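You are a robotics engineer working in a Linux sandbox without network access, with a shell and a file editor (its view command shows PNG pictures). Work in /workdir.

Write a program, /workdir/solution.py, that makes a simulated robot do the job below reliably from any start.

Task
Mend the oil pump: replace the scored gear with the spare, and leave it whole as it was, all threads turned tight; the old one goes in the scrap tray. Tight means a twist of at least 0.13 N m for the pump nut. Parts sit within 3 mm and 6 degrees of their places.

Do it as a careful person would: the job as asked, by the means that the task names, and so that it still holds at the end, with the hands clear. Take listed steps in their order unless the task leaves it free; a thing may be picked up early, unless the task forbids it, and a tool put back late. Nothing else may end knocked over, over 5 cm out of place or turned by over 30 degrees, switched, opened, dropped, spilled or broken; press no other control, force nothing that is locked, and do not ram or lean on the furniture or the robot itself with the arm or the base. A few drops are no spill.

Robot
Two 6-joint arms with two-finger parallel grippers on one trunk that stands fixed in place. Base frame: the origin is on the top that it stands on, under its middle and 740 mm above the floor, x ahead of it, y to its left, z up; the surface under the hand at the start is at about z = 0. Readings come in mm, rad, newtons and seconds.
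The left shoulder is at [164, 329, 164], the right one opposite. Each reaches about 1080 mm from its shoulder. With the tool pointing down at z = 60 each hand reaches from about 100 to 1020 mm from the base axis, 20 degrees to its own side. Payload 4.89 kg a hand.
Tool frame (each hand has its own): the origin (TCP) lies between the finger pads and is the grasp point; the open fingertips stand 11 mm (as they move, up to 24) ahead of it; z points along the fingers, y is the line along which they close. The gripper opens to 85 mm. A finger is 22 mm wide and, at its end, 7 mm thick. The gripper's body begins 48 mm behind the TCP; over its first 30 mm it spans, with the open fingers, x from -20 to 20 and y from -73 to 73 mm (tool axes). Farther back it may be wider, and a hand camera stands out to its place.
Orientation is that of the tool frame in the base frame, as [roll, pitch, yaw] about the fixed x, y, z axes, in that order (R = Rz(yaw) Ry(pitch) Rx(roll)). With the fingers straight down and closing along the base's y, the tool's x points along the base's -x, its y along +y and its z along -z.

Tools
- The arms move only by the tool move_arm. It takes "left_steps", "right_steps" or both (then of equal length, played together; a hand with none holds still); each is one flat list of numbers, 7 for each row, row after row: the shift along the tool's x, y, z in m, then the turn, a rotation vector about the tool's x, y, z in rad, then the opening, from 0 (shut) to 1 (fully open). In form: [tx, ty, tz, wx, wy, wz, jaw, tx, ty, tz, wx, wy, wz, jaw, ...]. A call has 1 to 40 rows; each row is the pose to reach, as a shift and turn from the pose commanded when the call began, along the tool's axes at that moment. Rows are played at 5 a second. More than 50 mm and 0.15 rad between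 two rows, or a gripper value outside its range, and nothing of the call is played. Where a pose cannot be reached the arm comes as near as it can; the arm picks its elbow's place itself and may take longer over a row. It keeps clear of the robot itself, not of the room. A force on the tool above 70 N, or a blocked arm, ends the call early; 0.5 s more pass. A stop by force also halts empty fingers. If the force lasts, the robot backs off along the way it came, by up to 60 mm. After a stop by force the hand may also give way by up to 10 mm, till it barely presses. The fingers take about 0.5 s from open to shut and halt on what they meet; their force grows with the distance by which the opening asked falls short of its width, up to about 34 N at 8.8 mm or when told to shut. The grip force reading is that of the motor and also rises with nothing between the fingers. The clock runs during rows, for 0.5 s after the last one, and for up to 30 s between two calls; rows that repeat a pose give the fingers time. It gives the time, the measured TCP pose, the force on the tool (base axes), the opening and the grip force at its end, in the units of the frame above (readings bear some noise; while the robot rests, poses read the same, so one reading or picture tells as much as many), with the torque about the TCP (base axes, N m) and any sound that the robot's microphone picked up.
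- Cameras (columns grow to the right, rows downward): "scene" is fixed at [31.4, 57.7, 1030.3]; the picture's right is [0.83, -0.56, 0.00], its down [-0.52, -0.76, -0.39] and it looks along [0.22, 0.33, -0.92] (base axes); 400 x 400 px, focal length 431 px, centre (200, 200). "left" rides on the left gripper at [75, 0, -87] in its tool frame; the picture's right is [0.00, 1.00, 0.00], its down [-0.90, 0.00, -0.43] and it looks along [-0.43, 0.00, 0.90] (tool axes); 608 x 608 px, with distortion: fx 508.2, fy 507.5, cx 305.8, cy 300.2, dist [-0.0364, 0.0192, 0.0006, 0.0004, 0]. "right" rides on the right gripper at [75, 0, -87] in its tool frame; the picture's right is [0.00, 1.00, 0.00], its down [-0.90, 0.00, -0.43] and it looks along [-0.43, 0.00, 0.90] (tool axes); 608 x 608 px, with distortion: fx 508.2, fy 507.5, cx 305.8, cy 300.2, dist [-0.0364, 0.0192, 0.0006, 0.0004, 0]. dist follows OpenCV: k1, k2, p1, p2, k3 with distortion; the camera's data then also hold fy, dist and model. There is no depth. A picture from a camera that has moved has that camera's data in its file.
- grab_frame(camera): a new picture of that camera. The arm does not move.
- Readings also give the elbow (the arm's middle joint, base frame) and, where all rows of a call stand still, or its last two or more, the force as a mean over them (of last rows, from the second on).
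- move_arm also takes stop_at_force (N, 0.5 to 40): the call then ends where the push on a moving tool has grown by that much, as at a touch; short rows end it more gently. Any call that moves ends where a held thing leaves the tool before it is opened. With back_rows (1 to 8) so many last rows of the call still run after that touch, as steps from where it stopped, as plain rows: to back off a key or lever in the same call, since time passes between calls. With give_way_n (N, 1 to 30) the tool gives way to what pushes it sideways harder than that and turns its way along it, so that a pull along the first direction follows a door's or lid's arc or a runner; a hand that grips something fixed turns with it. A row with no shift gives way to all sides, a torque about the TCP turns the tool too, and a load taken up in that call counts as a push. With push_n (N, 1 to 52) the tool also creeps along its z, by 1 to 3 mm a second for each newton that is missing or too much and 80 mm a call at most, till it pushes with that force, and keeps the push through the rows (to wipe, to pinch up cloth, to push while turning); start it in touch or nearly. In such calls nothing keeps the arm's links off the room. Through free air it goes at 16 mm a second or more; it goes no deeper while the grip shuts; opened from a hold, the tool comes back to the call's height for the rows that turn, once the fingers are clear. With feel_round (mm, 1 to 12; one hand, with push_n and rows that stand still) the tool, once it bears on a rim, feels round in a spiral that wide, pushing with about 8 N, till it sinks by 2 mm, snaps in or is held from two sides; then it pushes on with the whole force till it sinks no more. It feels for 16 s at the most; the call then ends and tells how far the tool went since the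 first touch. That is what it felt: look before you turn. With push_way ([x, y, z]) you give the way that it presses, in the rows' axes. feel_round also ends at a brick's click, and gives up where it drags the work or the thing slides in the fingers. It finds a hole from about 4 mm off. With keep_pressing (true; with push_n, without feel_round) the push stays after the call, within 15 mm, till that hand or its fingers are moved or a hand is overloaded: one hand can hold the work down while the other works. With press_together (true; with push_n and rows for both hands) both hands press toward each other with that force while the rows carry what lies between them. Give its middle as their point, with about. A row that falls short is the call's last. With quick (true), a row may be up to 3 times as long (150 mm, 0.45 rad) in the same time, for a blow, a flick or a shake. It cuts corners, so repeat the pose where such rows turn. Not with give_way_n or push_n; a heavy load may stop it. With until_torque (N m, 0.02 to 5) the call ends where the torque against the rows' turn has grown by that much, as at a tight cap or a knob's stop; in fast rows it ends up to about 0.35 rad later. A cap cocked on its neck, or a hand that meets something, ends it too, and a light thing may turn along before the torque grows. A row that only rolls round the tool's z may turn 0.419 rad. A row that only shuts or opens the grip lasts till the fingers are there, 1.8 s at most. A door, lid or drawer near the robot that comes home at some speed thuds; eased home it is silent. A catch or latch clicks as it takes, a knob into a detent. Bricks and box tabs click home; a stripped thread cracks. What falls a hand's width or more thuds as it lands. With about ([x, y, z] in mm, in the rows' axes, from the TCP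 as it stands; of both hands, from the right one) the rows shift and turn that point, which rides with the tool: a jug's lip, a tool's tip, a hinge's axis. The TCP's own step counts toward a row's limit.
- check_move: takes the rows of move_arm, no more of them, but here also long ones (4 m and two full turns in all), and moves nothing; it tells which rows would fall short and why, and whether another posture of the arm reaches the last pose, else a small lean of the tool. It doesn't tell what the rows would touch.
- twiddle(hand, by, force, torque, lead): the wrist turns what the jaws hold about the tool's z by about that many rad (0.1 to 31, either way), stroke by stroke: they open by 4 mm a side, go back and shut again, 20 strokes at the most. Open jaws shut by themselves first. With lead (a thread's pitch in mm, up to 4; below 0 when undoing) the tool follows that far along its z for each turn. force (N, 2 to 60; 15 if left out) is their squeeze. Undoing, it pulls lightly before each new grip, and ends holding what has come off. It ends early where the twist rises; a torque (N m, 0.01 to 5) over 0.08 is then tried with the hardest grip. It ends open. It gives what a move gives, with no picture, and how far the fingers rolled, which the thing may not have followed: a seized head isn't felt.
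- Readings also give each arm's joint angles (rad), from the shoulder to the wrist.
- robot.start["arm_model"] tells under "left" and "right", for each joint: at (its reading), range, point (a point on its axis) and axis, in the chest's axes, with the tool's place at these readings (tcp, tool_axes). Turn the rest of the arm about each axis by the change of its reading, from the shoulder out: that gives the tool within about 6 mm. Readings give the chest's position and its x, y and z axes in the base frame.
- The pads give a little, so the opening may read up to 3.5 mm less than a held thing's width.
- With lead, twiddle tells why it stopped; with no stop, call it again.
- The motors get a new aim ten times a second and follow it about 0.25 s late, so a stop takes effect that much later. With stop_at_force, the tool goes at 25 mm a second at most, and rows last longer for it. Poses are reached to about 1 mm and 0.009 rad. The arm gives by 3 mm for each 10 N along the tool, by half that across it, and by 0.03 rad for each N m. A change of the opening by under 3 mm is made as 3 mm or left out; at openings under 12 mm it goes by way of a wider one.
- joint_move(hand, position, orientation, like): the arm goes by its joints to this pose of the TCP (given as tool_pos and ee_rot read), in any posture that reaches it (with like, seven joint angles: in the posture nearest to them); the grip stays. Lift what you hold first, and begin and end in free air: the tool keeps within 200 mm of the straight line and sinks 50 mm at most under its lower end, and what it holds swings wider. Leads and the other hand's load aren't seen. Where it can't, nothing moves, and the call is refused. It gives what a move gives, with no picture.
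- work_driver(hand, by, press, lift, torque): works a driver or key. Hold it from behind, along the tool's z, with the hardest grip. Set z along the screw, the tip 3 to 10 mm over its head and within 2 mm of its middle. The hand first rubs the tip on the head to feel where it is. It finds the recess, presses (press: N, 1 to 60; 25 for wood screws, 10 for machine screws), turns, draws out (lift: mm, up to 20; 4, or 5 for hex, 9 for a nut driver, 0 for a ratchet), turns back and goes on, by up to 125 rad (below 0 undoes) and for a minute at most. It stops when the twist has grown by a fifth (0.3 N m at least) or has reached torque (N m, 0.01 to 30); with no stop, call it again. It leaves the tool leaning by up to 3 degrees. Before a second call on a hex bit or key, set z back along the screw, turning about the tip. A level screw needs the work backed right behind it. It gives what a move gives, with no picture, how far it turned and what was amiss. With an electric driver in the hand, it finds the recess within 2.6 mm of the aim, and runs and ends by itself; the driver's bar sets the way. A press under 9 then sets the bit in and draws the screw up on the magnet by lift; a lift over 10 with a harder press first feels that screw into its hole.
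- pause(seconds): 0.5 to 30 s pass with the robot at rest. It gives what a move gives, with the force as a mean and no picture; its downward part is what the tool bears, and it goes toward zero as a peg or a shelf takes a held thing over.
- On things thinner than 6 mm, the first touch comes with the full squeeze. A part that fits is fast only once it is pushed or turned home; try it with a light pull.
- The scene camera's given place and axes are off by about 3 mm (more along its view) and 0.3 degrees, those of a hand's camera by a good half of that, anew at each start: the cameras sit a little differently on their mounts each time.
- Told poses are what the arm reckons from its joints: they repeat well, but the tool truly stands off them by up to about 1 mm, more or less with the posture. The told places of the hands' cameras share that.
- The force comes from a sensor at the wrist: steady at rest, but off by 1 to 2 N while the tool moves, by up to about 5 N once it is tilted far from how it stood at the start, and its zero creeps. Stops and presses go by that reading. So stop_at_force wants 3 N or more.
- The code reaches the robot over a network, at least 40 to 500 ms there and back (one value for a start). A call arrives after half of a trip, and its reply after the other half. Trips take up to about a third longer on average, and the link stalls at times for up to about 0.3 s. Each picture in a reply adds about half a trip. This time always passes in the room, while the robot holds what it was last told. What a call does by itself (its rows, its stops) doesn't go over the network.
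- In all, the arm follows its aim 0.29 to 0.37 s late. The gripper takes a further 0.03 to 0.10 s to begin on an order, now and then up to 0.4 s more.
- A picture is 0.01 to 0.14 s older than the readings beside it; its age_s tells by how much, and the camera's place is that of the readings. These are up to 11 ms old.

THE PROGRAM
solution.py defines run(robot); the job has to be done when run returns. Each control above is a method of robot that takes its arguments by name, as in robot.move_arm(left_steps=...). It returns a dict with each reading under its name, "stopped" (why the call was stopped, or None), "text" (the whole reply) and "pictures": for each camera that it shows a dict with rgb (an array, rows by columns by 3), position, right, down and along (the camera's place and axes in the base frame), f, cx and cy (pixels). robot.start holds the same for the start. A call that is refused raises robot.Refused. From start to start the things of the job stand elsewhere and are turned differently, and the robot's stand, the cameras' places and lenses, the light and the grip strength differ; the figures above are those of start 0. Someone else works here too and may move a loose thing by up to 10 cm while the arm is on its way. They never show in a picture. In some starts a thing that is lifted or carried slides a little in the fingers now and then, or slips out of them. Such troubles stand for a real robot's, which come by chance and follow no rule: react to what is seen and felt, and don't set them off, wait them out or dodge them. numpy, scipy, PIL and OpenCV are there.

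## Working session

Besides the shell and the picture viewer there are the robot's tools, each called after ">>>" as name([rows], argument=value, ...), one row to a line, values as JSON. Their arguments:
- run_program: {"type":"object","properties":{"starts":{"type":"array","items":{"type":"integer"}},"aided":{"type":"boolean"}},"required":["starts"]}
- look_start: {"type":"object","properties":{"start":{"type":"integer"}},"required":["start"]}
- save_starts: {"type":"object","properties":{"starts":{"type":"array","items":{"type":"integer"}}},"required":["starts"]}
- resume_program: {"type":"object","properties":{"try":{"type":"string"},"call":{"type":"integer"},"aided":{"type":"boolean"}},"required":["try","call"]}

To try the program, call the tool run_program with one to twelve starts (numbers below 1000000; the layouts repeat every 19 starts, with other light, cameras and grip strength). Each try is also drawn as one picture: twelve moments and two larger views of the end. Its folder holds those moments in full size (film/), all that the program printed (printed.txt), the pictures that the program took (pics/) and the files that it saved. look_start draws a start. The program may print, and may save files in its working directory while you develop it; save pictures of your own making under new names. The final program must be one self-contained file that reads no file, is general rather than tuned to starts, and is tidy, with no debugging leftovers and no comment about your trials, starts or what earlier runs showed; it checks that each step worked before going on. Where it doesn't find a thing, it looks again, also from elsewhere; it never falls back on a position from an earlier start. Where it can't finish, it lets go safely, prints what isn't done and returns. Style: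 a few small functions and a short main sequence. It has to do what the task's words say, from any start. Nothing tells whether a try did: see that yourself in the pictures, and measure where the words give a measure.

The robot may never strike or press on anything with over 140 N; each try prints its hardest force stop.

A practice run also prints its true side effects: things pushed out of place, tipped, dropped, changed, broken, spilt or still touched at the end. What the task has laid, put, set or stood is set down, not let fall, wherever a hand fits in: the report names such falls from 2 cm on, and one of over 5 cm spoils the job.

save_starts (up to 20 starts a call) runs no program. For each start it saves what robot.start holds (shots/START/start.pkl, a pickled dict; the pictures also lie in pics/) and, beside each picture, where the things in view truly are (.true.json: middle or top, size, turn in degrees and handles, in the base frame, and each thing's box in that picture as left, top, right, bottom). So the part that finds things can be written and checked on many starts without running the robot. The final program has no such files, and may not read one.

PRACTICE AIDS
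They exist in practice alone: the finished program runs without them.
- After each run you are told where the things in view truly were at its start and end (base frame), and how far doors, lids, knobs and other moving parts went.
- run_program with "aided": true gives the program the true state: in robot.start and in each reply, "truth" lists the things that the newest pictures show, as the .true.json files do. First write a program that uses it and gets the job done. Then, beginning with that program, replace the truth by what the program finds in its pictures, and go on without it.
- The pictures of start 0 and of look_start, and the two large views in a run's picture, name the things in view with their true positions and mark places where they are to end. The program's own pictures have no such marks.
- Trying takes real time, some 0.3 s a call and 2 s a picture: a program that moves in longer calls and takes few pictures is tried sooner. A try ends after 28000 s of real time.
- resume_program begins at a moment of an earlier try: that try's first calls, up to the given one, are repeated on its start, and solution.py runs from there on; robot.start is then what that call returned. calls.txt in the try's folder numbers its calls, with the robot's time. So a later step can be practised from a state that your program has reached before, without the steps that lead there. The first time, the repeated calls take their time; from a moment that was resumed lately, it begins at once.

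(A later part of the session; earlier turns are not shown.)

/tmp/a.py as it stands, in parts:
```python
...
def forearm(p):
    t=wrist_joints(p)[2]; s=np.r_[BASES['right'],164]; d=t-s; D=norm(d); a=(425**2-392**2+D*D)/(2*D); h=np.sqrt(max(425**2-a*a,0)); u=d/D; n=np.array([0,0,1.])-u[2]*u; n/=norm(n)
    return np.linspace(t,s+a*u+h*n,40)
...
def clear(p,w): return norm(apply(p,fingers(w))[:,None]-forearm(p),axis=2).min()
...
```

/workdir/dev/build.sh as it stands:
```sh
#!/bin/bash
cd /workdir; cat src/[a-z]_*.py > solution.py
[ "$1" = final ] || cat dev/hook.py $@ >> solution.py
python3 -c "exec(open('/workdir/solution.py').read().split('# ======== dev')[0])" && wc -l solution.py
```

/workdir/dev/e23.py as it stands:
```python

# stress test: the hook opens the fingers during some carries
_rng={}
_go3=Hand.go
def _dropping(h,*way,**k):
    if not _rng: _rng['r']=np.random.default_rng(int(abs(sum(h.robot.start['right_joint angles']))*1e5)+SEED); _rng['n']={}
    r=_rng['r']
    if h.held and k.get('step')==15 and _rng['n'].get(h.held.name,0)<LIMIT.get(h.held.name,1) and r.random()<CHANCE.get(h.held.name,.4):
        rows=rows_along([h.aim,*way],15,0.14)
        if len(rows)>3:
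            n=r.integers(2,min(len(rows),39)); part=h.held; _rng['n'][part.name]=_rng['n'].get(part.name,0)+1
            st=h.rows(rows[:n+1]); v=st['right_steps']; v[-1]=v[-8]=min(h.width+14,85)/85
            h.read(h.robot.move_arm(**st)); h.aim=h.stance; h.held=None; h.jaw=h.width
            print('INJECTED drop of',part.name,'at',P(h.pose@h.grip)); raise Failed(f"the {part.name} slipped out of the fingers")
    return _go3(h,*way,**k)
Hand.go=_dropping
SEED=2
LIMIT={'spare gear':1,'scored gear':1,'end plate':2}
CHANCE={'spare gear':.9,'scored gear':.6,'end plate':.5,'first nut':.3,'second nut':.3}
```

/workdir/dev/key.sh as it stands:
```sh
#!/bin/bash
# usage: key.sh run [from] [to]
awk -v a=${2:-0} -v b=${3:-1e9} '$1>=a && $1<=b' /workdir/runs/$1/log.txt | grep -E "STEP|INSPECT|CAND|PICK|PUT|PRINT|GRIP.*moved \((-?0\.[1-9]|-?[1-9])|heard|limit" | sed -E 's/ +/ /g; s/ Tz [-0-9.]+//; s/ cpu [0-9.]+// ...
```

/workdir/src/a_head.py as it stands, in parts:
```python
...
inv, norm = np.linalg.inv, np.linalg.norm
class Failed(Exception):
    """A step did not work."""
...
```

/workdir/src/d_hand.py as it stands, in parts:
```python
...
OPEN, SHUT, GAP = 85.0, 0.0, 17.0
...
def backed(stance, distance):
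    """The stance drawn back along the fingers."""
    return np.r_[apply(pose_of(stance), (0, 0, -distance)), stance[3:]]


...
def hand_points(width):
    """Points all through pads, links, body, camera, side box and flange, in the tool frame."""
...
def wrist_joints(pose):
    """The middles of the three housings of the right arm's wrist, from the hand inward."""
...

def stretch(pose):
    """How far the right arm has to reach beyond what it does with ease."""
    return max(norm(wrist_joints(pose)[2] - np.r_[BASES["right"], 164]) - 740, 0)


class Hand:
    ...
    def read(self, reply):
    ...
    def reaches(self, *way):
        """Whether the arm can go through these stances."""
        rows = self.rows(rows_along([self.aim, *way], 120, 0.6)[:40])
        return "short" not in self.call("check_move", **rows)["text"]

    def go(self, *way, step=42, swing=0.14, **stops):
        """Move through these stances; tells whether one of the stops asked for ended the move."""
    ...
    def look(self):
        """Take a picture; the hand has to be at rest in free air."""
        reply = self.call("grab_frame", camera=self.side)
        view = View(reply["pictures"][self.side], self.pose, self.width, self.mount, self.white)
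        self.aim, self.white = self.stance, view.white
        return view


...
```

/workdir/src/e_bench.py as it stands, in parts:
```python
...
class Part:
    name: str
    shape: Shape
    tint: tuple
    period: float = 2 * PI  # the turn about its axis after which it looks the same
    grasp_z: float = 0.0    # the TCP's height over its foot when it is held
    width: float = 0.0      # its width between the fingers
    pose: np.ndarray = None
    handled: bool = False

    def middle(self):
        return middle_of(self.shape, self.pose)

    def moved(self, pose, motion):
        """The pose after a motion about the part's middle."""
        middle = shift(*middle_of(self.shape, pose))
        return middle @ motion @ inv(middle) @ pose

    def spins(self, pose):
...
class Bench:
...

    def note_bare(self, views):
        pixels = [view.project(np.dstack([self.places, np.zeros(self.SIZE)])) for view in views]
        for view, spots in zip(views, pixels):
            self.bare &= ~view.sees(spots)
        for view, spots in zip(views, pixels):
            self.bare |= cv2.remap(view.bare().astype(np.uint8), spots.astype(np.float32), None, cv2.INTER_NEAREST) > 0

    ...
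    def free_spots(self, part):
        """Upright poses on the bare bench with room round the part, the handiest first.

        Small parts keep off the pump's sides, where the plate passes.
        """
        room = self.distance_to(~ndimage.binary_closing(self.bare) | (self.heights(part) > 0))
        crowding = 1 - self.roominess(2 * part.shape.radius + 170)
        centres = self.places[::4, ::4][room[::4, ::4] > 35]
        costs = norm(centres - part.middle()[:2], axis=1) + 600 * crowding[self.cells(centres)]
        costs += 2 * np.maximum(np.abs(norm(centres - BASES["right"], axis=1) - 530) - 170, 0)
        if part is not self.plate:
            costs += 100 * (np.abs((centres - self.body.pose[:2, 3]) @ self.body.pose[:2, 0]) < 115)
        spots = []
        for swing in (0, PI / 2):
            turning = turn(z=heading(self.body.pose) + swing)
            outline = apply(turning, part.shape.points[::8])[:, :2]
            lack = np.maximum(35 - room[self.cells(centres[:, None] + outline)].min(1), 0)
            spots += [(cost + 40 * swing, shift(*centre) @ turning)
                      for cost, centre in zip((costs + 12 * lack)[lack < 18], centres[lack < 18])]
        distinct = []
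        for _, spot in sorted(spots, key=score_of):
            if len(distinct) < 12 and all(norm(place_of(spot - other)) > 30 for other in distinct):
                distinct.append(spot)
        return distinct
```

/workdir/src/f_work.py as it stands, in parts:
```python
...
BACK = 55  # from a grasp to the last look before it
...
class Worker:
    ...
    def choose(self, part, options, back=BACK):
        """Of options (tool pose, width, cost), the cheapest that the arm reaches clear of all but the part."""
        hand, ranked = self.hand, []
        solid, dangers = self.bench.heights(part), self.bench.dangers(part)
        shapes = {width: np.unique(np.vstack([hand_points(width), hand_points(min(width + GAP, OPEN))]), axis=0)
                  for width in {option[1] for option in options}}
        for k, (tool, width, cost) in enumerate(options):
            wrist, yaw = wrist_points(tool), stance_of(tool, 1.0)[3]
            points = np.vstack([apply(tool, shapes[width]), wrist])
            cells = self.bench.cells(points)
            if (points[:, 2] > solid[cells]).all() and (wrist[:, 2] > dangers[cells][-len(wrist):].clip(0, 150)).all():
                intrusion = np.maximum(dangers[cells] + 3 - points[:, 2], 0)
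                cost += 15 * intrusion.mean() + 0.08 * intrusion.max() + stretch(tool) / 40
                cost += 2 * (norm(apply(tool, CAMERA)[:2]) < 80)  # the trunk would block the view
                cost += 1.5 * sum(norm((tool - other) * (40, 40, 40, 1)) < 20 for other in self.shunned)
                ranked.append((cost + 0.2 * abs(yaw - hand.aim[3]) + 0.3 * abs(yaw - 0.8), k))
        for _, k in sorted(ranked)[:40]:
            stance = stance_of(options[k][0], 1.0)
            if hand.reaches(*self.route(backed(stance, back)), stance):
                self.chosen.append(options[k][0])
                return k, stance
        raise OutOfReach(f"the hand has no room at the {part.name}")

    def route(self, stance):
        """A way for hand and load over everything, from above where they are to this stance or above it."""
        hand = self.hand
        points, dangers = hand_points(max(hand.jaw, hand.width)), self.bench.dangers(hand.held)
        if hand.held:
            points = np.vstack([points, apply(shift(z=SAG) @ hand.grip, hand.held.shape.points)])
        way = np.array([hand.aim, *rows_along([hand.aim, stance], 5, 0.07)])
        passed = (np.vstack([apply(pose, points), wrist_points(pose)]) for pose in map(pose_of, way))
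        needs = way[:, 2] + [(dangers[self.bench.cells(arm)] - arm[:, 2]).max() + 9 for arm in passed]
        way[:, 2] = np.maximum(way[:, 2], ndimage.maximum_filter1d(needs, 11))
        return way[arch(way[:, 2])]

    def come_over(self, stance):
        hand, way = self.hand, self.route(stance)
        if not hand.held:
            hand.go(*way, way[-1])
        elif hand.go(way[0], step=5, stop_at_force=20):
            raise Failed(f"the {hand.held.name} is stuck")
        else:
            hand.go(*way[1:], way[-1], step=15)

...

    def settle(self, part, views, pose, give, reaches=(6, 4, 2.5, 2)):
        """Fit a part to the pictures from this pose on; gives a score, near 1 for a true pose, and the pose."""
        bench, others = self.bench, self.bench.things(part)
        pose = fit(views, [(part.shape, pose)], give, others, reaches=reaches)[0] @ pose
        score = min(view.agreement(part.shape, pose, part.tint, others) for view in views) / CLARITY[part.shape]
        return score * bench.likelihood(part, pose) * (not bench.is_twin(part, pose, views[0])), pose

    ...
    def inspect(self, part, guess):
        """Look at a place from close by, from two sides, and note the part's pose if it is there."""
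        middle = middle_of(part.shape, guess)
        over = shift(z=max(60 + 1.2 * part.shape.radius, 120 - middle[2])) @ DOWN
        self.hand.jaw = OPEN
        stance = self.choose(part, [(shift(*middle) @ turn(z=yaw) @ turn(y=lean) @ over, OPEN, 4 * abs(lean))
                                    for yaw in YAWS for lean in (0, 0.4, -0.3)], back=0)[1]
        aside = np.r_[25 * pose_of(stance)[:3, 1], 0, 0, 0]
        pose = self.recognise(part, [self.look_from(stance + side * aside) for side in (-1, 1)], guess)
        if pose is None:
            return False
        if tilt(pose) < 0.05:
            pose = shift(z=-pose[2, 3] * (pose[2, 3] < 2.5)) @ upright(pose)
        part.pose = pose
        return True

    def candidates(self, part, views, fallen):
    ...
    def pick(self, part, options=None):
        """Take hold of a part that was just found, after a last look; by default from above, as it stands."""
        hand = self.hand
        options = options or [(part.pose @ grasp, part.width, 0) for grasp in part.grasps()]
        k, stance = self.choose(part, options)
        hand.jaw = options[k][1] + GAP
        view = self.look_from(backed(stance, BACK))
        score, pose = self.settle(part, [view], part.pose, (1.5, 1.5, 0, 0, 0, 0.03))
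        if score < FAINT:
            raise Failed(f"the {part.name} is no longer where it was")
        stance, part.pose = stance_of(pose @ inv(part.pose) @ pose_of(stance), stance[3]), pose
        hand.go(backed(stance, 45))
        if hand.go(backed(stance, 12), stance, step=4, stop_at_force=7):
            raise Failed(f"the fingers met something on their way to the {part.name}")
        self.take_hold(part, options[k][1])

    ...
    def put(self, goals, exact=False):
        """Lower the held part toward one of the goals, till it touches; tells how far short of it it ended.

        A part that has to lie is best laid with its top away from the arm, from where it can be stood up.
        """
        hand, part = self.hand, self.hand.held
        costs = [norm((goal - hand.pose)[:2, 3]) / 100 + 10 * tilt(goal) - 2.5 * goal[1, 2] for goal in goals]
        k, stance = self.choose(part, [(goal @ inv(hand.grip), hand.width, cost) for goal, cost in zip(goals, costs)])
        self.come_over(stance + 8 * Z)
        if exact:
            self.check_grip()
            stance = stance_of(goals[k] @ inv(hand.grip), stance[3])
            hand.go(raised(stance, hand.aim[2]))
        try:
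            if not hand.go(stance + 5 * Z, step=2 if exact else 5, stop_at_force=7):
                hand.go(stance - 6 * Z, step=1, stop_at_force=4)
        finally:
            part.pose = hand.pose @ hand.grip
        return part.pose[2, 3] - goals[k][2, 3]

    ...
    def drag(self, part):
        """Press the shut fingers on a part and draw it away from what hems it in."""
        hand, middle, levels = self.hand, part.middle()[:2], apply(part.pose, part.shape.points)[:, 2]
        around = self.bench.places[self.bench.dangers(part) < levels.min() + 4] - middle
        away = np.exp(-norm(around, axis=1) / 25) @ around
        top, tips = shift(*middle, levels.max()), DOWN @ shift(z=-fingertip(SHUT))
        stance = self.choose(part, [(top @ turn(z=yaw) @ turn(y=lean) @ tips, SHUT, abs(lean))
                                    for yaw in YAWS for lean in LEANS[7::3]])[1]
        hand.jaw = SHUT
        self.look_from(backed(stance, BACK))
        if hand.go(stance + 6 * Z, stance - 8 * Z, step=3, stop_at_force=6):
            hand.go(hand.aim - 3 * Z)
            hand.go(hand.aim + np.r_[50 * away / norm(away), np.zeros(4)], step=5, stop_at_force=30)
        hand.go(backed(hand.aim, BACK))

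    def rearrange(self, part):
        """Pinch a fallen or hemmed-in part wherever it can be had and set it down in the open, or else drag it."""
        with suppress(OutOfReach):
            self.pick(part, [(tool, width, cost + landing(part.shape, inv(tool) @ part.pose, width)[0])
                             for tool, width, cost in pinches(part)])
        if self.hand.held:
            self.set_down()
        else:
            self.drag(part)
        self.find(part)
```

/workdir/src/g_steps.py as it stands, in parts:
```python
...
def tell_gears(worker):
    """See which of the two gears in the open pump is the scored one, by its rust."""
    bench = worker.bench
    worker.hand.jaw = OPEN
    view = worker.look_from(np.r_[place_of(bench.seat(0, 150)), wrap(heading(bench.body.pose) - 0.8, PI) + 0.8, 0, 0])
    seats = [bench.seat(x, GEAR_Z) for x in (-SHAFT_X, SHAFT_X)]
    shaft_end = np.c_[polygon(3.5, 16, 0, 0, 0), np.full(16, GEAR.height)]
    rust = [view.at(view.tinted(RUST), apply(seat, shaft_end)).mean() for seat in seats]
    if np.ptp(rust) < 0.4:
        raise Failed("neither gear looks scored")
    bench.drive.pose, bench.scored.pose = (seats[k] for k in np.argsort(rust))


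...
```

```bash
cd /workdir && cp -r src /tmp/src_034 && python3 - <<'EOF'
import re
def sub(path, old, new, count=1):
    s=open(path).read()
    assert s.count(old)==count, (path, old, s.count(old))
    open(path,'w').write(s.replace(old,new))

# 1. folded wrist
sub('src/d_hand.py','''def stretch(pose):''','''def is_folded(pose):
    """Whether the right wrist is bent so far back that open fingers would come near the forearm."""
    _, inner, innermost = wrist_joints(pose)
    return pose[:3, 2] @ (innermost - inner) > 89


def stretch(pose):''')
sub('src/f_work.py','''        for k, (tool, width, cost) in enumerate(options):
            wrist, yaw''','''        for k, (tool, width, cost) in enumerate(options):
            if is_folded(tool):
                continue
            wrist, yaw''')
sub('src/f_work.py','''hand.reaches(*self.route(backed(stance, back)), stance)''','''hand.reaches(*self.route(backed(stance, back), options[k][1]), stance)''')
sub('src/f_work.py','''    def route(self, stance):''','''    def route(self, stance, jaw=SHUT):''')
sub('src/f_work.py','''hand_points(max(hand.jaw, hand.width)), self.bench''','''hand_points(max(jaw, hand.width)), self.bench''')
s=open('src/f_work.py').read()
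a=s.index('    def come_over(self, stance):'); b=s.index('    def settle(self')
s=s[:a]+'''    def carry_over(self, stance):
        """Lift the held part with care and bring it to this stance or above it."""
        hand, way = self.hand, self.route(stance)
        if hand.go(way[0], step=5, stop_at_force=20):
            raise Failed(f"the {hand.held.name} is stuck")
        hand.go(*way[1:], way[-1], step=15)

    def look_from(self, stance, jaw=OPEN):
        """A picture from this stance, or from as near it as the arm gets; the fingers widen once they are clear."""
        hand, way = self.hand, self.route(stance, jaw)
        if jaw > hand.width + 3 and way[0, 2] > hand.aim[2] + 1:
            hand.go(way[0])
        hand.jaw = jaw
        with suppress(OutOfReach):
            hand.go(*way, way[-1])
            if hand.aim[2] > stance[2] + 1:
                hand.go(stance, stance)
        return hand.look()

    def survey(self, stances):
        views = [self.look_from(stance) for stance in stances if self.hand.reaches(stance)]
        self.bench.note_bare(views)
        return views

'''+s[b:]
open('src/f_work.py','w').write(s)
sub('src/f_work.py','''        self.hand.jaw = OPEN
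        stance = self.choose''','''        stance = self.choose''')
sub('src/f_work.py','''        hand.jaw = options[k][1] + GAP
        view = self.look_from(backed(stance, BACK))''','''        view = self.look_from(backed(stance, BACK), options[k][1] + GAP)''')
sub('src/f_work.py','''self.come_over(stance + 8 * Z)''','''self.carry_over(stance + 8 * Z)''')
sub('src/f_work.py','''        hand.jaw = SHUT
        self.look_from(backed(stance, BACK))''','''        self.look_from(backed(stance, BACK), SHUT)''')
sub('src/g_steps.py','''    worker.hand.jaw = OPEN
''','',2)

# 2. a remembered place that a like part turns out to take up
sub('src/f_work.py','''        part.pose = pose
        return True
''','''        self.bench.note(part, pose)
        return True
''')
sub('src/e_bench.py','''    def note_bare(self, views):''','''    def note(self, part, pose):
        """Note where a part is; the other nut cannot be there too."""
        part.pose = pose
        for nut in self.nuts if part in self.nuts else []:
            if nut is not part and nut.pose is not None and norm(nut.middle() - part.middle()) < 18:
                nut.pose = None

    def note_bare(self, views):''')

# 3. do not put a part back where it was awkward
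sub('src/e_bench.py','''    handled: bool = False
''','''    handled: bool = False
    snags: tuple = ()       # places where it was hard to get at
''')
sub('src/e_bench.py','''        if part is not self.plate:
''','''        costs += 200 * sum(norm(centres - snag, axis=1) < 60 for snag in part.snags)
        if part is not self.plate:
''')
sub('src/f_work.py','''or else drag it."""
''','''or else drag it."""
        part.snags += (part.middle()[:2],)
''')
EOF
grep -n "come_over\|hand.jaw\|set_jaw" src/*.py dev/hook.py; awk 'length>120{print FILENAME": "FNR}' src/*.py; dev/key.sh 034_start11 540 1500 | cut -c1-150 | head -70
```

```text
src/d_hand.py:150:    def set_jaw(self, jaw):
src/d_hand.py:156:        self.set_jaw(min(self.width + gap, OPEN))
src/f_work.py:121:        hand.jaw = jaw
src/f_work.py:261:        hand.set_jaw(width - 11 if width > 25 else SHUT)
src/g_steps.py:235:        if hand.jaw < hand.width - 2:
 549.2 #288 INSPECT spare gear True (80.3 223.1 0.0|33.7 0.0) T spare (82 223 29) yaw 34.0 tilt 0 d=(-1.7 0.1 0.0)
 559.2 #294 PRINT Trouble: the fingers missed the spare gear
 570.7 #302 INSPECT spare gear False (80.3 223.0 0.0|33.7 0.0) T spare (86 153 19) yaw 12.0 tilt 90 d=(-5.7 70.0 10.0)
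 612.4 #312 CAND spare gear (91.0 125.9 18.7|-165.0 90.0) (331.0 58.7 87.7|-0.0 90.0) (266.0 41.5 87.7|-0.0 90.0)
 650.2 #317 INSPECT spare gear True (91.1 125.1 17.8|-170.7 88.1) T spare (86 153 19) yaw 12.0 tilt 90 d=(-1.5 0.3 -0.2)
 665.3 #323 PICK spare gear (89.6 124.3 17.8|-171.7 88.1) T spare (86 153 19) yaw 12.0 tilt 90 d=(-2.5 -0.4 -0.2) w 38.8
 677.7 #328 PUT (5.2 185.9 0.7|-162.1 1.1) short 0.6
 688.4 #337 INSPECT spare gear True (6.0 186.0 0.0|9.6 0.0) T spare (7 186 29) yaw 117.0 tilt 0 d=(-1.0 0.0 0.0)
 700.4 #343 PICK spare gear (5.9 186.2 0.0|9.5 0.0) T spare (7 186 29) yaw 117.0 tilt 0 d=(-1.1 0.2 0.0) w 14.0
 707.5 #347 move 17 (145.7 115.6 166.7) y1.17 w 28.0 F (-1.0 0.4 0.2) heard: thud
 707.5 #347 PRINT INJECTED drop of spare gear at (145.6 116.0 99.1|21.9 0.3)
 707.5 #347 PRINT Trouble: the spare gear slipped out of the fingers
 717.8 #355 INSPECT spare gear False (5.9 186.2 0.0|9.5 0.0) T spare (125 186 22) yaw -135.0 tilt 124 d=(-119.1 0.2 7.0)
 752.6 #365 CAND spare gear (117.3 163.5 37.8|-135.3 123.8) (265.3 52.3 87.7|-0.0 90.0) (325.8 74.9 69.0|24.0 0.0)
 790.5 #370 INSPECT spare gear True (117.6 163.1 39.1|-134.8 124.5) T spare (125 186 22) yaw -135.0 tilt 124 d=(-1.1 0.2 0.7)
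 803.7 #376 PICK spare gear (117.9 163.3 39.1|-134.5 124.5) T spare (125 186 22) yaw -135.0 tilt 124 d=(-0.9 0.3 0.7) w 39.2
 812.6 #381 PUT (77.2 228.9 20.5|179.8 90.4) short 1.6
 821.0 #388 INSPECT spare gear True (76.7 229.3 18.8|4.3 88.2) T spare (78 258 19) yaw 178.0 tilt 90 d=(-0.6 0.3 0.7)
 838.1 #408 PICK spare gear (76.4 229.7 18.8|3.9 88.2) T spare (78 258 19) yaw 178.0 tilt 90 d=(-0.7 0.6 0.7) w 39.2
 845.5 #413 PUT (89.8 240.9 21.3|-6.0 91.4) short 1.9
 853.7 #420 INSPECT spare gear True (89.0 239.8 19.4|176.2 89.3) T spare (91 268 19) yaw 178.0 tilt 90 d=(-1.2 0.8 0.7)
 867.6 #430 PICK spare gear (88.9 240.0 19.4|176.0 89.3) T spare (91 268 19) yaw 178.0 tilt 90 d=(-1.1 1.0 0.7) w 39.2
 874.9 #435 PUT (88.9 241.1 19.4|176.0 89.3) short 0.9
 883.0 #442 INSPECT spare gear True (88.5 241.1 19.3|177.6 89.8) T spare (90 270 19) yaw 178.0 tilt 90 d=(-0.6 0.0 0.4)
 896.8 #452 PICK spare gear (88.6 241.1 19.3|177.6 89.8) T spare (90 270 19) yaw 178.0 tilt 90 d=(-0.6 0.0 0.4) w 39.2
 904.0 #457 PUT (89.2 241.4 19.2|177.6 89.8) short 0.4
 912.0 #464 INSPECT spare gear True (88.6 241.3 19.3|177.1 89.6) T spare (90 270 19) yaw 178.0 tilt 90 d=(-0.5 0.3 0.5)
 912.0 #464 PRINT Trouble: the spare gear does not stand up
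 923.9 #472 INSPECT spare gear True (88.6 241.4 18.5|0.7 89.2) T spare (90 270 19) yaw 178.0 tilt 90 d=(-0.5 0.4 -0.1)
 937.8 #482 PICK spare gear (88.8 241.9 18.5|0.7 89.2) T spare (90 270 19) yaw 178.0 tilt 90 d=(-0.3 0.9 -0.1) w 37.6
 945.6 #487 PUT (53.1 253.0 19.4|114.9 89.4) short 0.0
 953.8 #494 INSPECT spare gear True (52.9 252.7 19.4|85.4 87.8) T spare (55 281 20) yaw 178.0 tilt 90 d=(-1.5 0.6 0.5)
 966.9 #502 PICK spare gear (52.6 253.2 19.4|84.6 87.8) T spare (55 281 20) yaw 178.0 tilt 90 d=(-1.4 1.1 0.5) w 37.6
 974.2 #507 PUT (52.4 253.2 21.2|-90.6 90.4) short 1.1
 982.4 #514 INSPECT spare gear True (52.3 252.6 18.6|80.6 88.2) T spare (54 281 20) yaw 178.0 tilt 90 d=(-1.1 0.5 -0.4)
 995.9 #522 PICK spare gear (51.8 253.8 18.6|79.9 88.2) T spare (54 281 20) yaw 178.0 tilt 90 d=(-1.3 1.8 -0.4) w 37.6
1003.4 #527 PUT (52.2 253.2 20.6|-92.8 91.2) short 0.5
1011.8 #534 INSPECT spare gear True (52.0 251.2 19.0|87.4 87.5) T spare (54 280 20) yaw 178.0 tilt 90 d=(-1.4 0.2 0.3)
1026.5 #543 PICK spare gear (51.5 252.0 19.0|86.7 87.5) T spare (54 280 20) yaw 178.0 tilt 90 d=(-1.5 0.9 0.3) w 37.6
1033.9 #548 PUT (53.1 253.5 20.7|-69.4 90.4) short 0.8
1042.1 #555 INSPECT spare gear True (52.7 251.7 19.7|91.6 87.1) T spare (54 281 20) yaw 178.0 tilt 90 d=(-0.8 -0.4 1.2)
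1042.1 #555 PRINT Trouble: the spare gear does not stand up
1054.5 #563 INSPECT spare gear True (53.0 255.3 14.2|43.2 71.2) T spare (54 281 20) yaw 178.0 tilt 90 d=(-0.7 1.8 3.5)
1118.0 #615 INSPECT spare gear True (62.6 277.3 24.5|7.7 96.1) T spare (64 249 20) yaw 177.0 tilt 90 d=(-1.7 -0.5 1.4)
1130.2 #621 PICK spare gear (62.1 277.4 24.5|8.0 96.1) T spare (64 249 20) yaw 177.0 tilt 90 d=(-2.0 -0.4 1.4) w 58.4
1143.3 #626 PUT (66.3 216.4 22.9|-178.4 90.8) short 3.1
1152.9 #633 INSPECT spare gear True (65.2 276.3 19.2|-3.1 88.7) T spare (66 247 20) yaw -2.0 tilt 90 d=(-1.5 0.3 -0.1)
1168.8 #647 PICK spare gear (65.4 276.8 19.2|-3.3 88.7) T spare (66 247 20) yaw -2.0 tilt 90 d=(-1.4 0.8 -0.1) w 37.6
1176.3 #653 PRINT Trouble: the arm does not reach there
1192.2 #667 INSPECT spare gear False (65.4 276.8 19.2|-3.3 88.7) T spare (14 188 22) yaw -56.0 tilt 55 d=(50.6 59.8 -2.1)
1225.7 #677 CAND spare gear (265.7 41.0 87.7|-0.0 90.0) (253.7 -9.1 4.7|-47.4 51.6) (258.2 97.9 18.7|180.0 90.0)
1263.5 #682 INSPECT spare gear False None
1298.5 #687 INSPECT spare gear False None
1333.7 #692 INSPECT spare gear False None
1376.8 #702 CAND spare gear (-6.7 176.4 4.7|57.6 51.6) (299.1 139.8 73.7|-32.4 51.6) (174.8 139.7 4.7|-47.4 51.6)
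1413.6 #707 INSPECT spare gear True (-6.2 175.3 4.2|62.9 53.0) T spare (14 188 22) yaw -56.0 tilt 55 d=(-0.9 0.1 -0.4)
1427.8 #714 PICK spare gear (-7.0 174.9 4.2|62.2 53.0) T spare (14 188 22) yaw -56.0 tilt 55 d=(-1.6 -0.6 -0.4) w 39.2
1437.3 #719 PUT (89.1 172.7 -0.3|46.8 1.3) short -0.4
1444.7 #726 INSPECT spare gear True (87.6 172.6 0.0|47.0 0.0) T spare (89 172 29) yaw -61.0 tilt 0 d=(-1.4 0.6 0.0)
1455.1 #732 PICK spare gear (87.9 172.1 0.0|46.8 0.0) T spare (89 172 29) yaw -61.0 tilt 0 d=(-1.1 0.1 0.0) w 14.0
1473.1 #740 PUT (299.6 38.4 30.0|108.1 0.1) short 0.2
1482.0 #747 INSPECT spare gear True (298.4 38.1 30.6|108.5 0.0) T spare (300 39 59) yaw 1.0 tilt 0 d=(-1.6 -0.9 0.6)
1482.0 #747 STEP fit_plate
1487.3 #752 INSPECT end plate True (196.6 111.9 0.0|89.4 0.0) T pump end plate (198 112 11) yaw -91.0 tilt 0 d=(-1.4 -0.1 -0.2)
1499.1 #758 PICK end plate (197.0 111.9 0.0|89.3 0.0) T pump end plate (198 112 11) yaw -91.0 tilt 0 d=(-1.0 -0.1 -0.2) w 56.8
```

```bash
cd /workdir && awk '$1>=549 && $1<=571' runs/034_start11/log.txt | grep -v "settle .* 1 \|settle .* 2 " | sed -E 's/ +/ /g' | cut -c1-220; ls runs/034_start11/ | grep -v "^v[0-9]" ; grep -n -i "moved\|someone" runs/034_start11/*.txt | grep -v GRIP | head
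```

```text
 549.2 #287 move 4 (68.6 244.3 119.5) y0.51 w 85.2 F (0.0 -0.5 0.1) Tz 0.0 
 549.2 #288 look v046
 549.2 #288 INSPECT spare gear True (80.3 223.1 0.0|33.7 0.0) T spare (82 223 29) yaw 34.0 tilt 0 d=(-1.7 0.1 0.0) cpu 0.6
 549.2 #289 choose 24 (80.30 223.13 68.00 0.59 -0.00 0.00) w 14 cost 0.0 cpu 0.1
 552.6 #290 move 3 (80.6 223.6 123.0) y0.58 w 31.6 F (-0.9 0.6 -0.2) Tz 0.0 
 552.6 #291 look v047
 554.3 #292 move 1 (80.1 222.3 113.1) y0.58 w 31.6 F (-0.5 0.6 0.0) Tz 0.02 
 557.7 #293 move 12 {'stop_at_force': 7} (80.7 222.9 68.0) y0.58 w 31.6 F (-0.4 0.3 0.8) Tz -0.01 
 559.2 #294 move 2 (80.6 222.8 67.8) y0.59 w 0.0 F (-0.7 0.2 0.2) Tz 0.0 
 559.2 #294 PRINT Trouble: the fingers missed the spare gear
 560.8 #295 move 3 (80.5 222.5 170.1) y0.59 w 0.0 F (-0.1 0.2 -0.3) Tz -0.02 
 564.4 #296 move 10 (298.9 71.8 150.5) y1.58 w 84.8 F (-0.2 0.8 -0.2) Tz 0.0 
 564.4 #297 look v048
 564.4 #298 choose 33 (80.33 222.98 120.00 1.03 -0.00 0.00) w 85.0 cost 0.0 cpu 0.1
 568.4 #299 move 8 (102.1 210.5 120.9) y1.03 w 84.8 F (0.1 -0.1 0.0) Tz 0.0 
 568.4 #300 look v049
 570.7 #301 move 4 (58.9 236.0 119.6) y1.03 w 84.8 F (0.3 0.0 0.1) Tz 0.01 
 570.7 #302 look v050
 570.7 #302 INSPECT spare gear False (80.3 223.0 0.0|33.7 0.0) T spare (86 153 19) yaw 12.0 tilt 90 d=(-5.7 70.0 10.0) cpu 29.0
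calls.txt
film
film.png
log.txt
pics
printed.txt
solution.py
```

```bash
cd /workdir && dev/build.sh dev/e23.py
```

```text
1495 solution.py
```

>>> run_program(starts=[15,11,3,26,4,9,10,12], aided=true)

```text
start 15: the program ran to its end; ended at 1415 s after 726 calls; force stops 0; side effects: none; picture: runs/037_start15/film.png
truly, at the start (base frame, mm): spare middle [337.0, 253.0, 29.0], turned 134.0 degrees; pump end plate middle [300.0, 105.0, 81.0], turned -90.0 degrees; pump nut middle [300.0, 165.0, 90.0], turned -90.0 degrees; pump nut middle [300.0, 45.0, 90.0], turned -90.0 degrees; scrap tray top [340.0, 365.0, 4.0], turned -90.0 degrees; leaflet middle [531.0, 214.0, 133.0], turned -86.0 degrees; scrap tray middle [340.0, 365.0, 13.0], turned -90.0 degrees; gear block middle [210.0, 305.0, 12.0], turned -90.0 degrees
truly, at the end (base frame, mm): spare middle [300.0, 88.0, 59.0], turned 108.0 degrees; pump end plate middle [301.0, 105.0, 81.0], turned -90.0 degrees; pump nut middle [300.0, 45.0, 90.0], turned -11.0 degrees; pump nut middle [83.0, -18.0, 8.0], turned -117.0 degrees; scored gear middle [334.0, 376.0, 26.0], turned 43.0 degrees; scrap tray top [337.0, 356.0, 4.0], turned -90.0 degrees
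361 INJECTED drop of end plate at (235.7 108.2 113.6|90.0 0.1)
361 Trouble: the end plate slipped out of the fingers
439 INJECTED drop of end plate at (85.5 161.8 73.4|-140.4 148.8)
439 Trouble: the end plate slipped out of the fingers
562 INJECTED drop of scored gear at (334.0 337.0 62.6|70.2 0.2)
562 Trouble: the scored gear slipped out of the fingers
710 INJECTED drop of spare gear at (326.1 204.7 106.8|39.7 0.4)
710 Trouble: the spare gear slipped out of the fingers
952 INJECTED drop of first nut at (300.9 46.3 116.3|-61.7 0.3)
952 Trouble: the first nut slipped out of the fingers
1314 Trouble: the second nut is nowhere to be seen
1345 Trouble: the hand has no room at the second nut
1357 Trouble: the hand has no room at the second nut
1368 Trouble: the hand has no room at the second nut
1377 Trouble: the hand has no room at the second nut
1387 Trouble: the hand has no room at the second nut
1397 Trouble: the hand has no room at the second nut
1410 Trouble: the hand has no room at the second nut
1415 Not done: tighten the second nut

start 11: the program ran to its end; ended at 1057 s after 516 calls; force stops 0; side effects: none; picture: runs/037_start11/film.png
truly, at the start (base frame, mm): spare middle [82.0, 223.0, 29.0], turned 34.0 degrees; pump end plate middle [300.0, 55.0, 81.0], turned -90.0 degrees; pump nut middle [300.0, 115.0, 90.0], turned -90.0 degrees; pump nut middle [300.0, -5.0, 90.0], turned -90.0 degrees; scrap tray top [340.0, 315.0, 4.0], turned -90.0 degrees; shop rag middle [908.0, 379.0, 154.0], its own corners [[905.0, 274.0, 143.0], [894.0, 377.0, 141.0], [935.0, 495.0, 141.0], [872.0, 369.0, 141.0]], 42% lying open; leaflet middle [577.0, 148.0, 133.0], turned -83.0 degrees; outlet holder middle [205.0, -190.0, 40.0], turned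 -90.0 degrees; scrap tray middle [340.0, 315.0, 13.0], turned -90.0 degrees
truly, at the end (base frame, mm): pump end plate middle [299.0, 55.0, 81.0], turned -90.0 degrees; pump nut middle [300.0, 115.0, 90.0], turned -103.0 degrees; pump nut middle [300.0, -5.0, 90.0], turned -165.0 degrees; scored gear middle [337.0, 301.0, 33.0], turned -77.0 degrees; scrap tray top [340.0, 315.0, 4.0], turned -90.0 degrees; outlet holder middle [205.0, -190.0, 40.0], turned -90.0 degrees; leaflet middle [577.0, 148.0, 133.0], turned -83.0 degrees; gear block middle [210.0, 255.0, 12.0], turned -90.0 degrees; outlet holder middle [205.0, -265.0, 40.0], turned -90.0 degrees; scrap tray middle [340.0, 315.0, 13.0], turned -90.0 degrees
381 INJECTED drop of end plate at (185.5 113.3 37.1|-90.0 0.3)
381 Trouble: the end plate slipped out of the fingers
597 Trouble: the end plate is no longer where it was
702 INJECTED drop of first nut at (316.1 154.2 110.9|-121.0 0.4)
702 Trouble: the first nut slipped out of the fingers
1057 The pump is mended.

start 3: the program ran to its end; ended at 1809 s after 984 calls; force stops 0; side effects: none; picture: runs/037_start3/film.png
truly, at the start (base frame, mm): spare middle [365.0, 206.0, 29.0], turned 144.0 degrees; pump end plate middle [350.0, 55.0, 81.0], turned -90.0 degrees; pump nut middle [350.0, 115.0, 90.0], turned -90.0 degrees; pump nut middle [350.0, -5.0, 90.0], turned -90.0 degrees; scrap tray top [390.0, 315.0, 4.0], turned -90.0 degrees; scrap tray middle [390.0, 315.0, 13.0], turned -90.0 degrees; leaflet middle [574.0, 135.0, 133.0], turned -86.0 degrees; outlet holder middle [255.0, -190.0, 40.0], turned -90.0 degrees; gear block middle [260.0, 255.0, 12.0], turned -90.0 degrees; outlet holder middle [255.0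, -265.0, 40.0], turned -90.0 degrees
truly, at the end (base frame, mm): pump end plate middle [351.0, 55.0, 81.0], turned -90.0 degrees; pump nut middle [350.0, -5.0, 90.0], turned 138.0 degrees; scored gear middle [384.0, 300.0, 33.0], turned -79.0 degrees; scrap tray top [390.0, 315.0, 4.0], turned -90.0 degrees; outlet holder middle [255.0, -190.0, 40.0], turned -90.0 degrees; outlet holder middle [255.0, -265.0, 40.0], turned -90.0 degrees; gear block middle [260.0, 255.0, 12.0], turned -90.0 degrees; leaflet middle [585.0, 135.0, 133.0], turned -85.0 degrees
341 INJECTED drop of end plate at (301.7 54.8 115.7|89.9 0.1)
341 Trouble: the end plate slipped out of the fingers
493 INJECTED drop of spare gear at (351.9 50.9 106.8|33.0 0.2)
493 Trouble: the spare gear slipped out of the fingers
786 INJECTED drop of first nut at (333.0 9.6 115.5|-59.0 0.3)
786 Trouble: the first nut slipped out of the fingers
1144 Trouble: the second nut is nowhere to be seen
1341 Trouble: the second nut is nowhere to be seen
1448 Trouble: the second nut is no longer where it was
1557 Trouble: the second nut is nowhere to be seen
1640 Trouble: the second nut is nowhere to be seen
1694 Trouble: the second nut is nowhere to be seen
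1749 Trouble: the second nut is nowhere to be seen
1803 Trouble: the second nut is nowhere to be seen
1809 Not done: tighten the second nut

start 26: the program ran to its end; ended at 999 s after 562 calls; force stops 0; side effects: none; picture: runs/037_start26/film.png
truly, at the start (base frame, mm): spare middle [415.0, 153.0, 29.0], turned -76.0 degrees; pump end plate middle [350.0, 55.0, 81.0], turned -90.0 degrees; pump nut middle [350.0, 115.0, 90.0], turned -90.0 degrees; pump nut middle [350.0, -5.0, 90.0], turned -90.0 degrees; scrap tray top [390.0, 315.0, 4.0], turned -90.0 degrees; leaflet middle [606.0, 144.0, 133.0], turned -80.0 degrees; leaflet middle [589.0, -375.0, 133.0], turned -90.0 degrees; scrap tray middle [390.0, 315.0, 13.0], turned -90.0 degrees
truly, at the end (base frame, mm): pump end plate middle [350.0, 56.0, 81.0], turned -90.0 degrees; pump nut middle [350.0, 115.0, 90.0], turned -99.0 degrees; pump nut middle [350.0, -5.0, 90.0], turned -130.0 degrees; scored gear middle [385.0, 301.0, 33.0], turned -66.0 degrees; scrap tray top [390.0, 315.0, 4.0], turned -90.0 degrees; leaflet middle [606.0, 144.0, 133.0], turned -80.0 degrees; gear block middle [260.0, 255.0, 12.0], turned -90.0 degrees; scrap tray middle [390.0, 315.0, 13.0], turned -90.0 degrees
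167 INJECTED drop of first nut at (289.2 116.5 91.6|-104.9 1.2)
167 Trouble: the first nut slipped out of the fingers
363 INJECTED drop of second nut at (245.6 -5.8 14.9|-149.0 0.2)
363 Trouble: the second nut slipped out of the fingers
467 INJECTED drop of scored gear at (374.8 228.7 77.2|-113.7 0.3)
467 Trouble: the scored gear slipped out of the fingers
632 Trouble: the end plate is no longer where it was
999 The pump is mended.

start 4: the program ran to its end; ended at 1744 s after 822 calls; force stops 0; side effects: none; picture: runs/037_start4/film.png
truly, at the start (base frame, mm): spare middle [155.0, 32.0, 29.0], turned 165.0 degrees; pump end plate middle [300.0, 105.0, 81.0], turned -90.0 degrees; pump nut middle [300.0, 165.0, 90.0], turned -90.0 degrees; pump nut middle [300.0, 45.0, 90.0], turned -90.0 degrees; scrap tray top [340.0, 365.0, 4.0], turned -90.0 degrees; leaflet middle [563.0, 161.0, 133.0], turned -92.0 degrees; scrap tray middle [340.0, 365.0, 13.0], turned -90.0 degrees
truly, at the end (base frame, mm): drive gear middle [300.0, 122.0, 52.0], turned -92.0 degrees; spare middle [300.0, 88.0, 59.0], turned 110.0 degrees; pump end plate middle [227.0, 105.0, 27.0], turned 95.0 degrees; pump nut middle [327.0, 242.0, 8.0], turned -97.0 degrees; pump nut middle [210.0, -31.0, 8.0], turned -120.0 degrees; scored gear middle [336.0, 349.0, 33.0], turned -92.0 degrees; scrap tray top [340.0, 365.0, 4.0], turned -90.0 degrees; outlet holder middle [205.0, -140.0, 40.0], turned -90.0 degrees; outlet holder middle [205.0, -215.0, 40.0], turned -90.0 degrees; leaflet middle [563.0, 161.0, 133.0], turned -92.0 degrees; outlet holder middle [205.0, -290.0, 40.0], turned -90.0 degrees
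304 INJECTED drop of second nut at (328.4 252.1 24.5|68.3 0.5)
304 Trouble: the second nut slipped out of the fingers
417 INJECTED drop of scored gear at (323.9 270.2 80.2|70.5 0.3)
417 Trouble: the scored gear slipped out of the fingers
561 INJECTED drop of spare gear at (299.8 86.7 85.5|71.9 0.2)
561 Trouble: the spare gear slipped out of the fingers
748 INJECTED drop of end plate at (210.7 144.5 76.9|90.2 0.2)
748 Trouble: the end plate slipped out of the fingers
808 INJECTED drop of end plate at (299.2 103.6 117.1|-89.9 0.3)
808 Trouble: the end plate slipped out of the fingers
1055 Trouble: the end plate is nowhere to be seen
1300 Trouble: the end plate is nowhere to be seen
1456 Trouble: the end plate is nowhere to be seen
1586 Trouble: the end plate is nowhere to be seen
1661 Trouble: the end plate is nowhere to be seen
1735 Trouble: the end plate is nowhere to be seen
1744 Not done: put the end plate back; tighten the first nut; tighten the second nut

start 9: the program ran to its end; ended at 1304 s after 617 calls; force stops 0; side effects: none; picture: runs/037_start9/film.png
truly, at the start (base frame, mm): spare middle [192.0, -3.0, 29.0], turned -157.0 degrees; pump end plate middle [300.0, 105.0, 81.0], turned -90.0 degrees; pump nut middle [300.0, 165.0, 90.0], turned -90.0 degrees; pump nut middle [300.0, 45.0, 90.0], turned -90.0 degrees; scrap tray top [173.0, 123.0, 4.0], turned -69.0 degrees; shop rag middle [908.0, 429.0, 154.0], its own corners [[905.0, 324.0, 143.0], [894.0, 427.0, 141.0], [935.0, 545.0, 141.0], [872.0, 419.0, 141.0]], 42% lying open; leaflet middle [509.0, 243.0, 133.0], turned -82.0 degrees; leaflet middle [539.0, -325.0, 133.0], turned -90.0 degrees; outlet holder middle [205.0, -140.0, 40.0], turned -90.0 degrees
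truly, at the end (base frame, mm): pump end plate middle [300.0, 105.0, 81.0], turned -90.0 degrees; pump nut middle [300.0, 165.0, 90.0], turned -163.0 degrees; pump nut middle [300.0, 45.0, 90.0], turned -164.0 degrees; scored gear middle [202.0, 103.0, 33.0], turned -94.0 degrees; scrap tray top [173.0, 123.0, 4.0], turned -69.0 degrees; scrap tray middle [173.0, 123.0, 13.0], turned -69.0 degrees; outlet holder middle [205.0, -140.0, 40.0], turned -90.0 degrees; leaflet middle [509.0, 243.0, 133.0], turned -82.0 degrees; outlet holder middle [205.0, -215.0, 40.0], turned -90.0 degrees; gear block middle [210.0, 305.0, 12.0], turned -90.0 degrees
181 INJECTED drop of first nut at (313.8 208.8 100.9|-67.8 0.7)
181 Trouble: the first nut slipped out of the fingers
448 INJECTED drop of end plate at (303.1 255.6 115.7|-90.1 0.3)
448 Trouble: the end plate slipped out of the fingers
667 INJECTED drop of end plate at (299.3 258.1 73.8|93.6 35.6)
667 Trouble: the end plate slipped out of the fingers
775 INJECTED drop of scored gear at (180.4 108.4 34.1|-131.6 0.1)
775 Trouble: the scored gear slipped out of the fingers
886 INJECTED drop of spare gear at (214.2 16.4 48.1|33.2 0.1)
886 Trouble: the spare gear slipped out of the fingers
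1304 The pump is mended.

start 10: the program ran to its end; ended at 1180 s after 642 calls; force stops 0; side effects: none; picture: runs/037_start10/film.png
truly, at the start (base frame, mm): spare middle [288.0, 206.0, 29.0], turned -86.0 degrees; pump end plate middle [350.0, 155.0, 81.0], turned -90.0 degrees; pump nut middle [350.0, 215.0, 90.0], turned -90.0 degrees; pump nut middle [350.0, 95.0, 90.0], turned -90.0 degrees; scrap tray top [390.0, 415.0, 4.0], turned -90.0 degrees; outlet holder middle [255.0, -90.0, 40.0], turned -90.0 degrees; leaflet middle [568.0, 264.0, 133.0], turned -88.0 degrees; outlet holder middle [255.0, -165.0, 40.0], turned -90.0 degrees; scrap tray middle [390.0, 415.0, 13.0], turned -90.0 degrees; outlet holder middle [255.0, -240.0, 40.0], turned -90.0 degrees; gear block middle [260.0, 355.0, 12.0], turned -90.0 degrees
truly, at the end (base frame, mm): pump end plate middle [350.0, 155.0, 81.0], turned -90.0 degrees; pump nut middle [350.0, 215.0, 90.0], turned -162.0 degrees; pump nut middle [350.0, 95.0, 90.0], turned 106.0 degrees; scored gear middle [384.0, 402.0, 33.0], turned 170.0 degrees; scrap tray top [390.0, 415.0, 4.0], turned -90.0 degrees; outlet holder middle [255.0, -90.0, 40.0], turned -90.0 degrees; leaflet middle [568.0, 264.0, 133.0], turned -88.0 degrees; outlet holder middle [255.0, -165.0, 40.0], turned -90.0 degrees; gear block middle [260.0, 355.0, 12.0], turned -90.0 degrees; scrap tray middle [390.0, 415.0, 13.0], turned -90.0 degrees
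330 INJECTED drop of end plate at (256.2 90.1 99.8|-90.0 0.3)
330 Trouble: the end plate slipped out of the fingers
465 INJECTED drop of scored gear at (377.6 344.9 68.2|-112.0 0.4)
465 Trouble: the scored gear slipped out of the fingers
653 INJECTED drop of spare gear at (316.0 177.1 101.9|44.9 0.3)
653 Trouble: the spare gear slipped out of the fingers
989 INJECTED drop of second nut at (346.5 84.8 115.0|-146.6 0.4)
989 Trouble: the second nut slipped out of the fingers
1180 The pump is mended.

start 12: the program ran to its end; ended at 1340 s after 657 calls; force stops 0; side effects: none; picture: runs/037_start12/film.png
truly, at the start (base frame, mm): spare middle [323.0, 139.0, 29.0], turned -55.0 degrees; pump end plate middle [250.0, 55.0, 81.0], turned -90.0 degrees; pump nut middle [250.0, 115.0, 90.0], turned -90.0 degrees; pump nut middle [250.0, -5.0, 90.0], turned -90.0 degrees; scrap tray top [290.0, 315.0, 4.0], turned -90.0 degrees; leaflet middle [515.0, 111.0, 133.0], turned -100.0 degrees; starter motor middle [849.0, -111.0, 182.0], turned -100.0 degrees; scrap tray middle [290.0, 315.0, 13.0], turned -90.0 degrees; water pump middle [857.0, 159.0, 179.0], turned -70.0 degrees; shop rag middle [858.0, 379.0, 154.0], its own corners [[855.0, 274.0, 143.0], [844.0, 377.0, 141.0], [885.0, 495.0, 141.0], [822.0, 369.0, 141.0]], 42% lying open; leaflet middle [489.0, -375.0, 133.0], turned -90.0 degrees
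truly, at the end (base frame, mm): pump end plate middle [250.0, 56.0, 81.0], turned 90.0 degrees; pump nut middle [250.0, 115.0, 90.0], turned 16.0 degrees; pump nut middle [250.0, -5.0, 90.0], turned -75.0 degrees; scored gear middle [317.0, 330.0, 23.0], turned 52.0 degrees; scrap tray top [294.0, 307.0, 4.0], turned -90.0 degrees; outlet holder middle [155.0, -190.0, 40.0], turned -90.0 degrees; leaflet middle [515.0, 111.0, 133.0], turned -100.0 degrees; gear block middle [160.0, 255.0, 12.0], turned -90.0 degrees; outlet holder middle [155.0, -265.0, 40.0], turned -90.0 degrees; scrap tray middle [294.0, 307.0, 13.0], turned -90.0 degrees
188 Trouble: the first nut slipped out of the fingers
221 INJECTED drop of first nut at (170.2 113.6 63.1|60.2 0.5)
221 Trouble: the first nut slipped out of the fingers
447 INJECTED drop of end plate at (152.3 105.4 67.8|-90.1 0.3)
447 Trouble: the end plate slipped out of the fingers
608 INJECTED drop of scored gear at (285.8 298.9 40.9|-139.0 0.1)
608 Trouble: the scored gear slipped out of the fingers
736 INJECTED drop of spare gear at (318.3 132.1 58.7|18.0 0.1)
736 Trouble: the spare gear slipped out of the fingers
809 INJECTED drop of end plate at (249.2 54.7 116.1|-90.1 0.2)
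809 Trouble: the end plate slipped out of the fingers
1156 Trouble: the second nut slipped out of the fingers
1340 The pump is mended.
```

```bash
cd /workdir; ls runs | tail -9; echo ---15; dev/key.sh 037_start15 940 1420 | cut -c1-160 | head -50
```

```text
036_start15
037_start10
037_start11
037_start12
037_start15
037_start26
037_start3
037_start4
037_start9
---15
 943.9 #484 PICK first nut (329.5 259.0 0.0|-59.4 0.0) T pump nut (329 258 8) yaw 0.0 tilt 0 d=(0.5 1.0 -0.5) w 16.8
 951.7 #488 PRINT INJECTED drop of first nut at (300.9 46.3 116.3|-61.7 0.3)
 951.7 #488 PRINT Trouble: the first nut slipped out of the fingers
 958.2 #494 INSPECT first nut False (329.5 259.0 0.0|-59.4 0.0) T scrap tray (337 356 13) yaw -90.0 tilt 0 d=(-7.5 -97.0 -5.5)
 969.6 #503 CAND first nut (303.1 61.4 82.0|0.0 0.0) (83.5 -16.7 0.0|0.0 0.0) (190.5 -164.7 0.0|-18.0 0.0)
 980.9 #508 INSPECT first nut True (302.5 61.1 82.8|0.2 0.0) T pump nut (302 60 90) yaw 0.0 tilt 0 d=(0.5 1.1 0.3)
1004.4 #514 PICK first nut (302.5 61.0 82.8|0.2 0.0) T pump nut (302 60 90) yaw 0.0 tilt 0 d=(0.5 1.0 0.3) w 16.8
1016.0 #522 PUT (300.0 45.6 92.2|0.2 0.1) short 0.4
1023.7 #529 INSPECT first nut True (300.3 45.7 92.6|0.0 0.0) T pump nut (300 45 99) yaw 0.0 tilt 0 d=(0.3 0.7 1.1)
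1034.0 #535 PICK first nut (300.4 45.6 92.6|-0.0 0.0) T pump nut (300 45 99) yaw 0.0 tilt 0 d=(0.4 0.6 1.1) w 16.8
1133.3 #567 INSPECT first nut True (300.4 45.8 82.5|169.6 0.0) T pump nut (300 45 90) yaw -11.0 tilt 0 d=(0.4 0.8 0.0)
1133.3 #567 STEP fasten second nut 60.0
1138.4 #572 INSPECT second nut False (198.1 162.7 -0.6|1.3 0.8) T spare (300 88 59) yaw 108.0 tilt 0 d=(-101.9 74.6 -52.1)
1149.5 #581 CAND second nut (82.8 -16.3 -0.0|0.0 0.0) (190.3 -165.0 0.0|-24.0 0.0) (341.1 93.4 92.5|-0.0 98.5)
1162.8 #587 INSPECT second nut False None
1174.9 #592 INSPECT second nut False None
1190.8 #597 INSPECT second nut False None
1212.6 #606 CAND second nut (194.1 -228.1 0.0|-18.0 0.0) (193.6 -139.7 15.1|180.0 180.0) (193.8 -315.6 -0.0|-24.0 0.0)
1221.9 #611 INSPECT second nut False None
1235.5 #616 INSPECT second nut False None
1255.4 #633 INSPECT second nut False None
1277.8 #642 CAND second nut (82.7 -17.0 -0.0|0.0 0.0) (253.0 110.4 10.5|-0.0 98.5) (265.0 34.8 10.5|-60.0 98.5)
1289.3 #648 INSPECT second nut False None
1301.6 #653 INSPECT second nut False None
1313.6 #658 INSPECT second nut False None
1313.6 #658 PRINT Trouble: the second nut is nowhere to be seen
1323.1 #664 INSPECT second nut False (198.1 162.7 -0.6|1.3 0.8) T spare (300 88 59) yaw 108.0 tilt 0 d=(-101.9 74.6 -52.1)
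1334.6 #673 CAND second nut (82.8 -16.8 -0.0|0.0 0.0) (183.3 -249.5 10.5|180.0 98.5) (189.8 -165.3 0.0|-24.0 0.0)
1344.7 #678 INSPECT second nut True (82.6 -17.8 0.0|2.7 0.0) T pump nut (83 -18 8) yaw -117.0 tilt 0 d=(-0.4 0.2 -0.5)
1344.7 #678 PRINT Trouble: the hand has no room at the second nut
1357.4 #685 INSPECT second nut True (83.0 -16.5 0.0|3.3 0.0) T pump nut (83 -18 8) yaw -117.0 tilt 0 d=(-0.0 1.5 -0.5)
1357.4 #685 PRINT Trouble: the hand has no room at the second nut
1367.6 #693 INSPECT second nut True (83.0 -16.8 0.0|4.5 0.0) T pump nut (83 -18 8) yaw -117.0 tilt 0 d=(-0.0 1.2 -0.5)
1367.6 #693 PRINT Trouble: the hand has no room at the second nut
1376.8 #700 INSPECT second nut True (83.1 -16.8 0.0|3.5 0.0) T pump nut (83 -18 8) yaw -117.0 tilt 0 d=(0.1 1.2 -0.5)
1376.8 #700 PRINT Trouble: the hand has no room at the second nut
1387.1 #708 INSPECT second nut True (82.2 -17.2 0.0|2.9 0.0) T pump nut (83 -18 8) yaw -117.0 tilt 0 d=(-0.8 0.8 -0.5)
1387.1 #708 PRINT Trouble: the hand has no room at the second nut
1397.2 #716 INSPECT second nut True (82.4 -17.3 0.0|2.8 0.0) T pump nut (83 -18 8) yaw -117.0 tilt 0 d=(-0.6 0.7 -0.5)
1397.2 #716 PRINT Trouble: the hand has no room at the second nut
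1410.2 #724 INSPECT second nut True (82.9 -17.2 0.0|3.6 0.0) T pump nut (83 -18 8) yaw -117.0 tilt 0 d=(-0.1 0.8 -0.5)
1410.2 #724 PRINT Trouble: the hand has no room at the second nut
1415.0 #726 PRINT Not done: tighten the second nut
```

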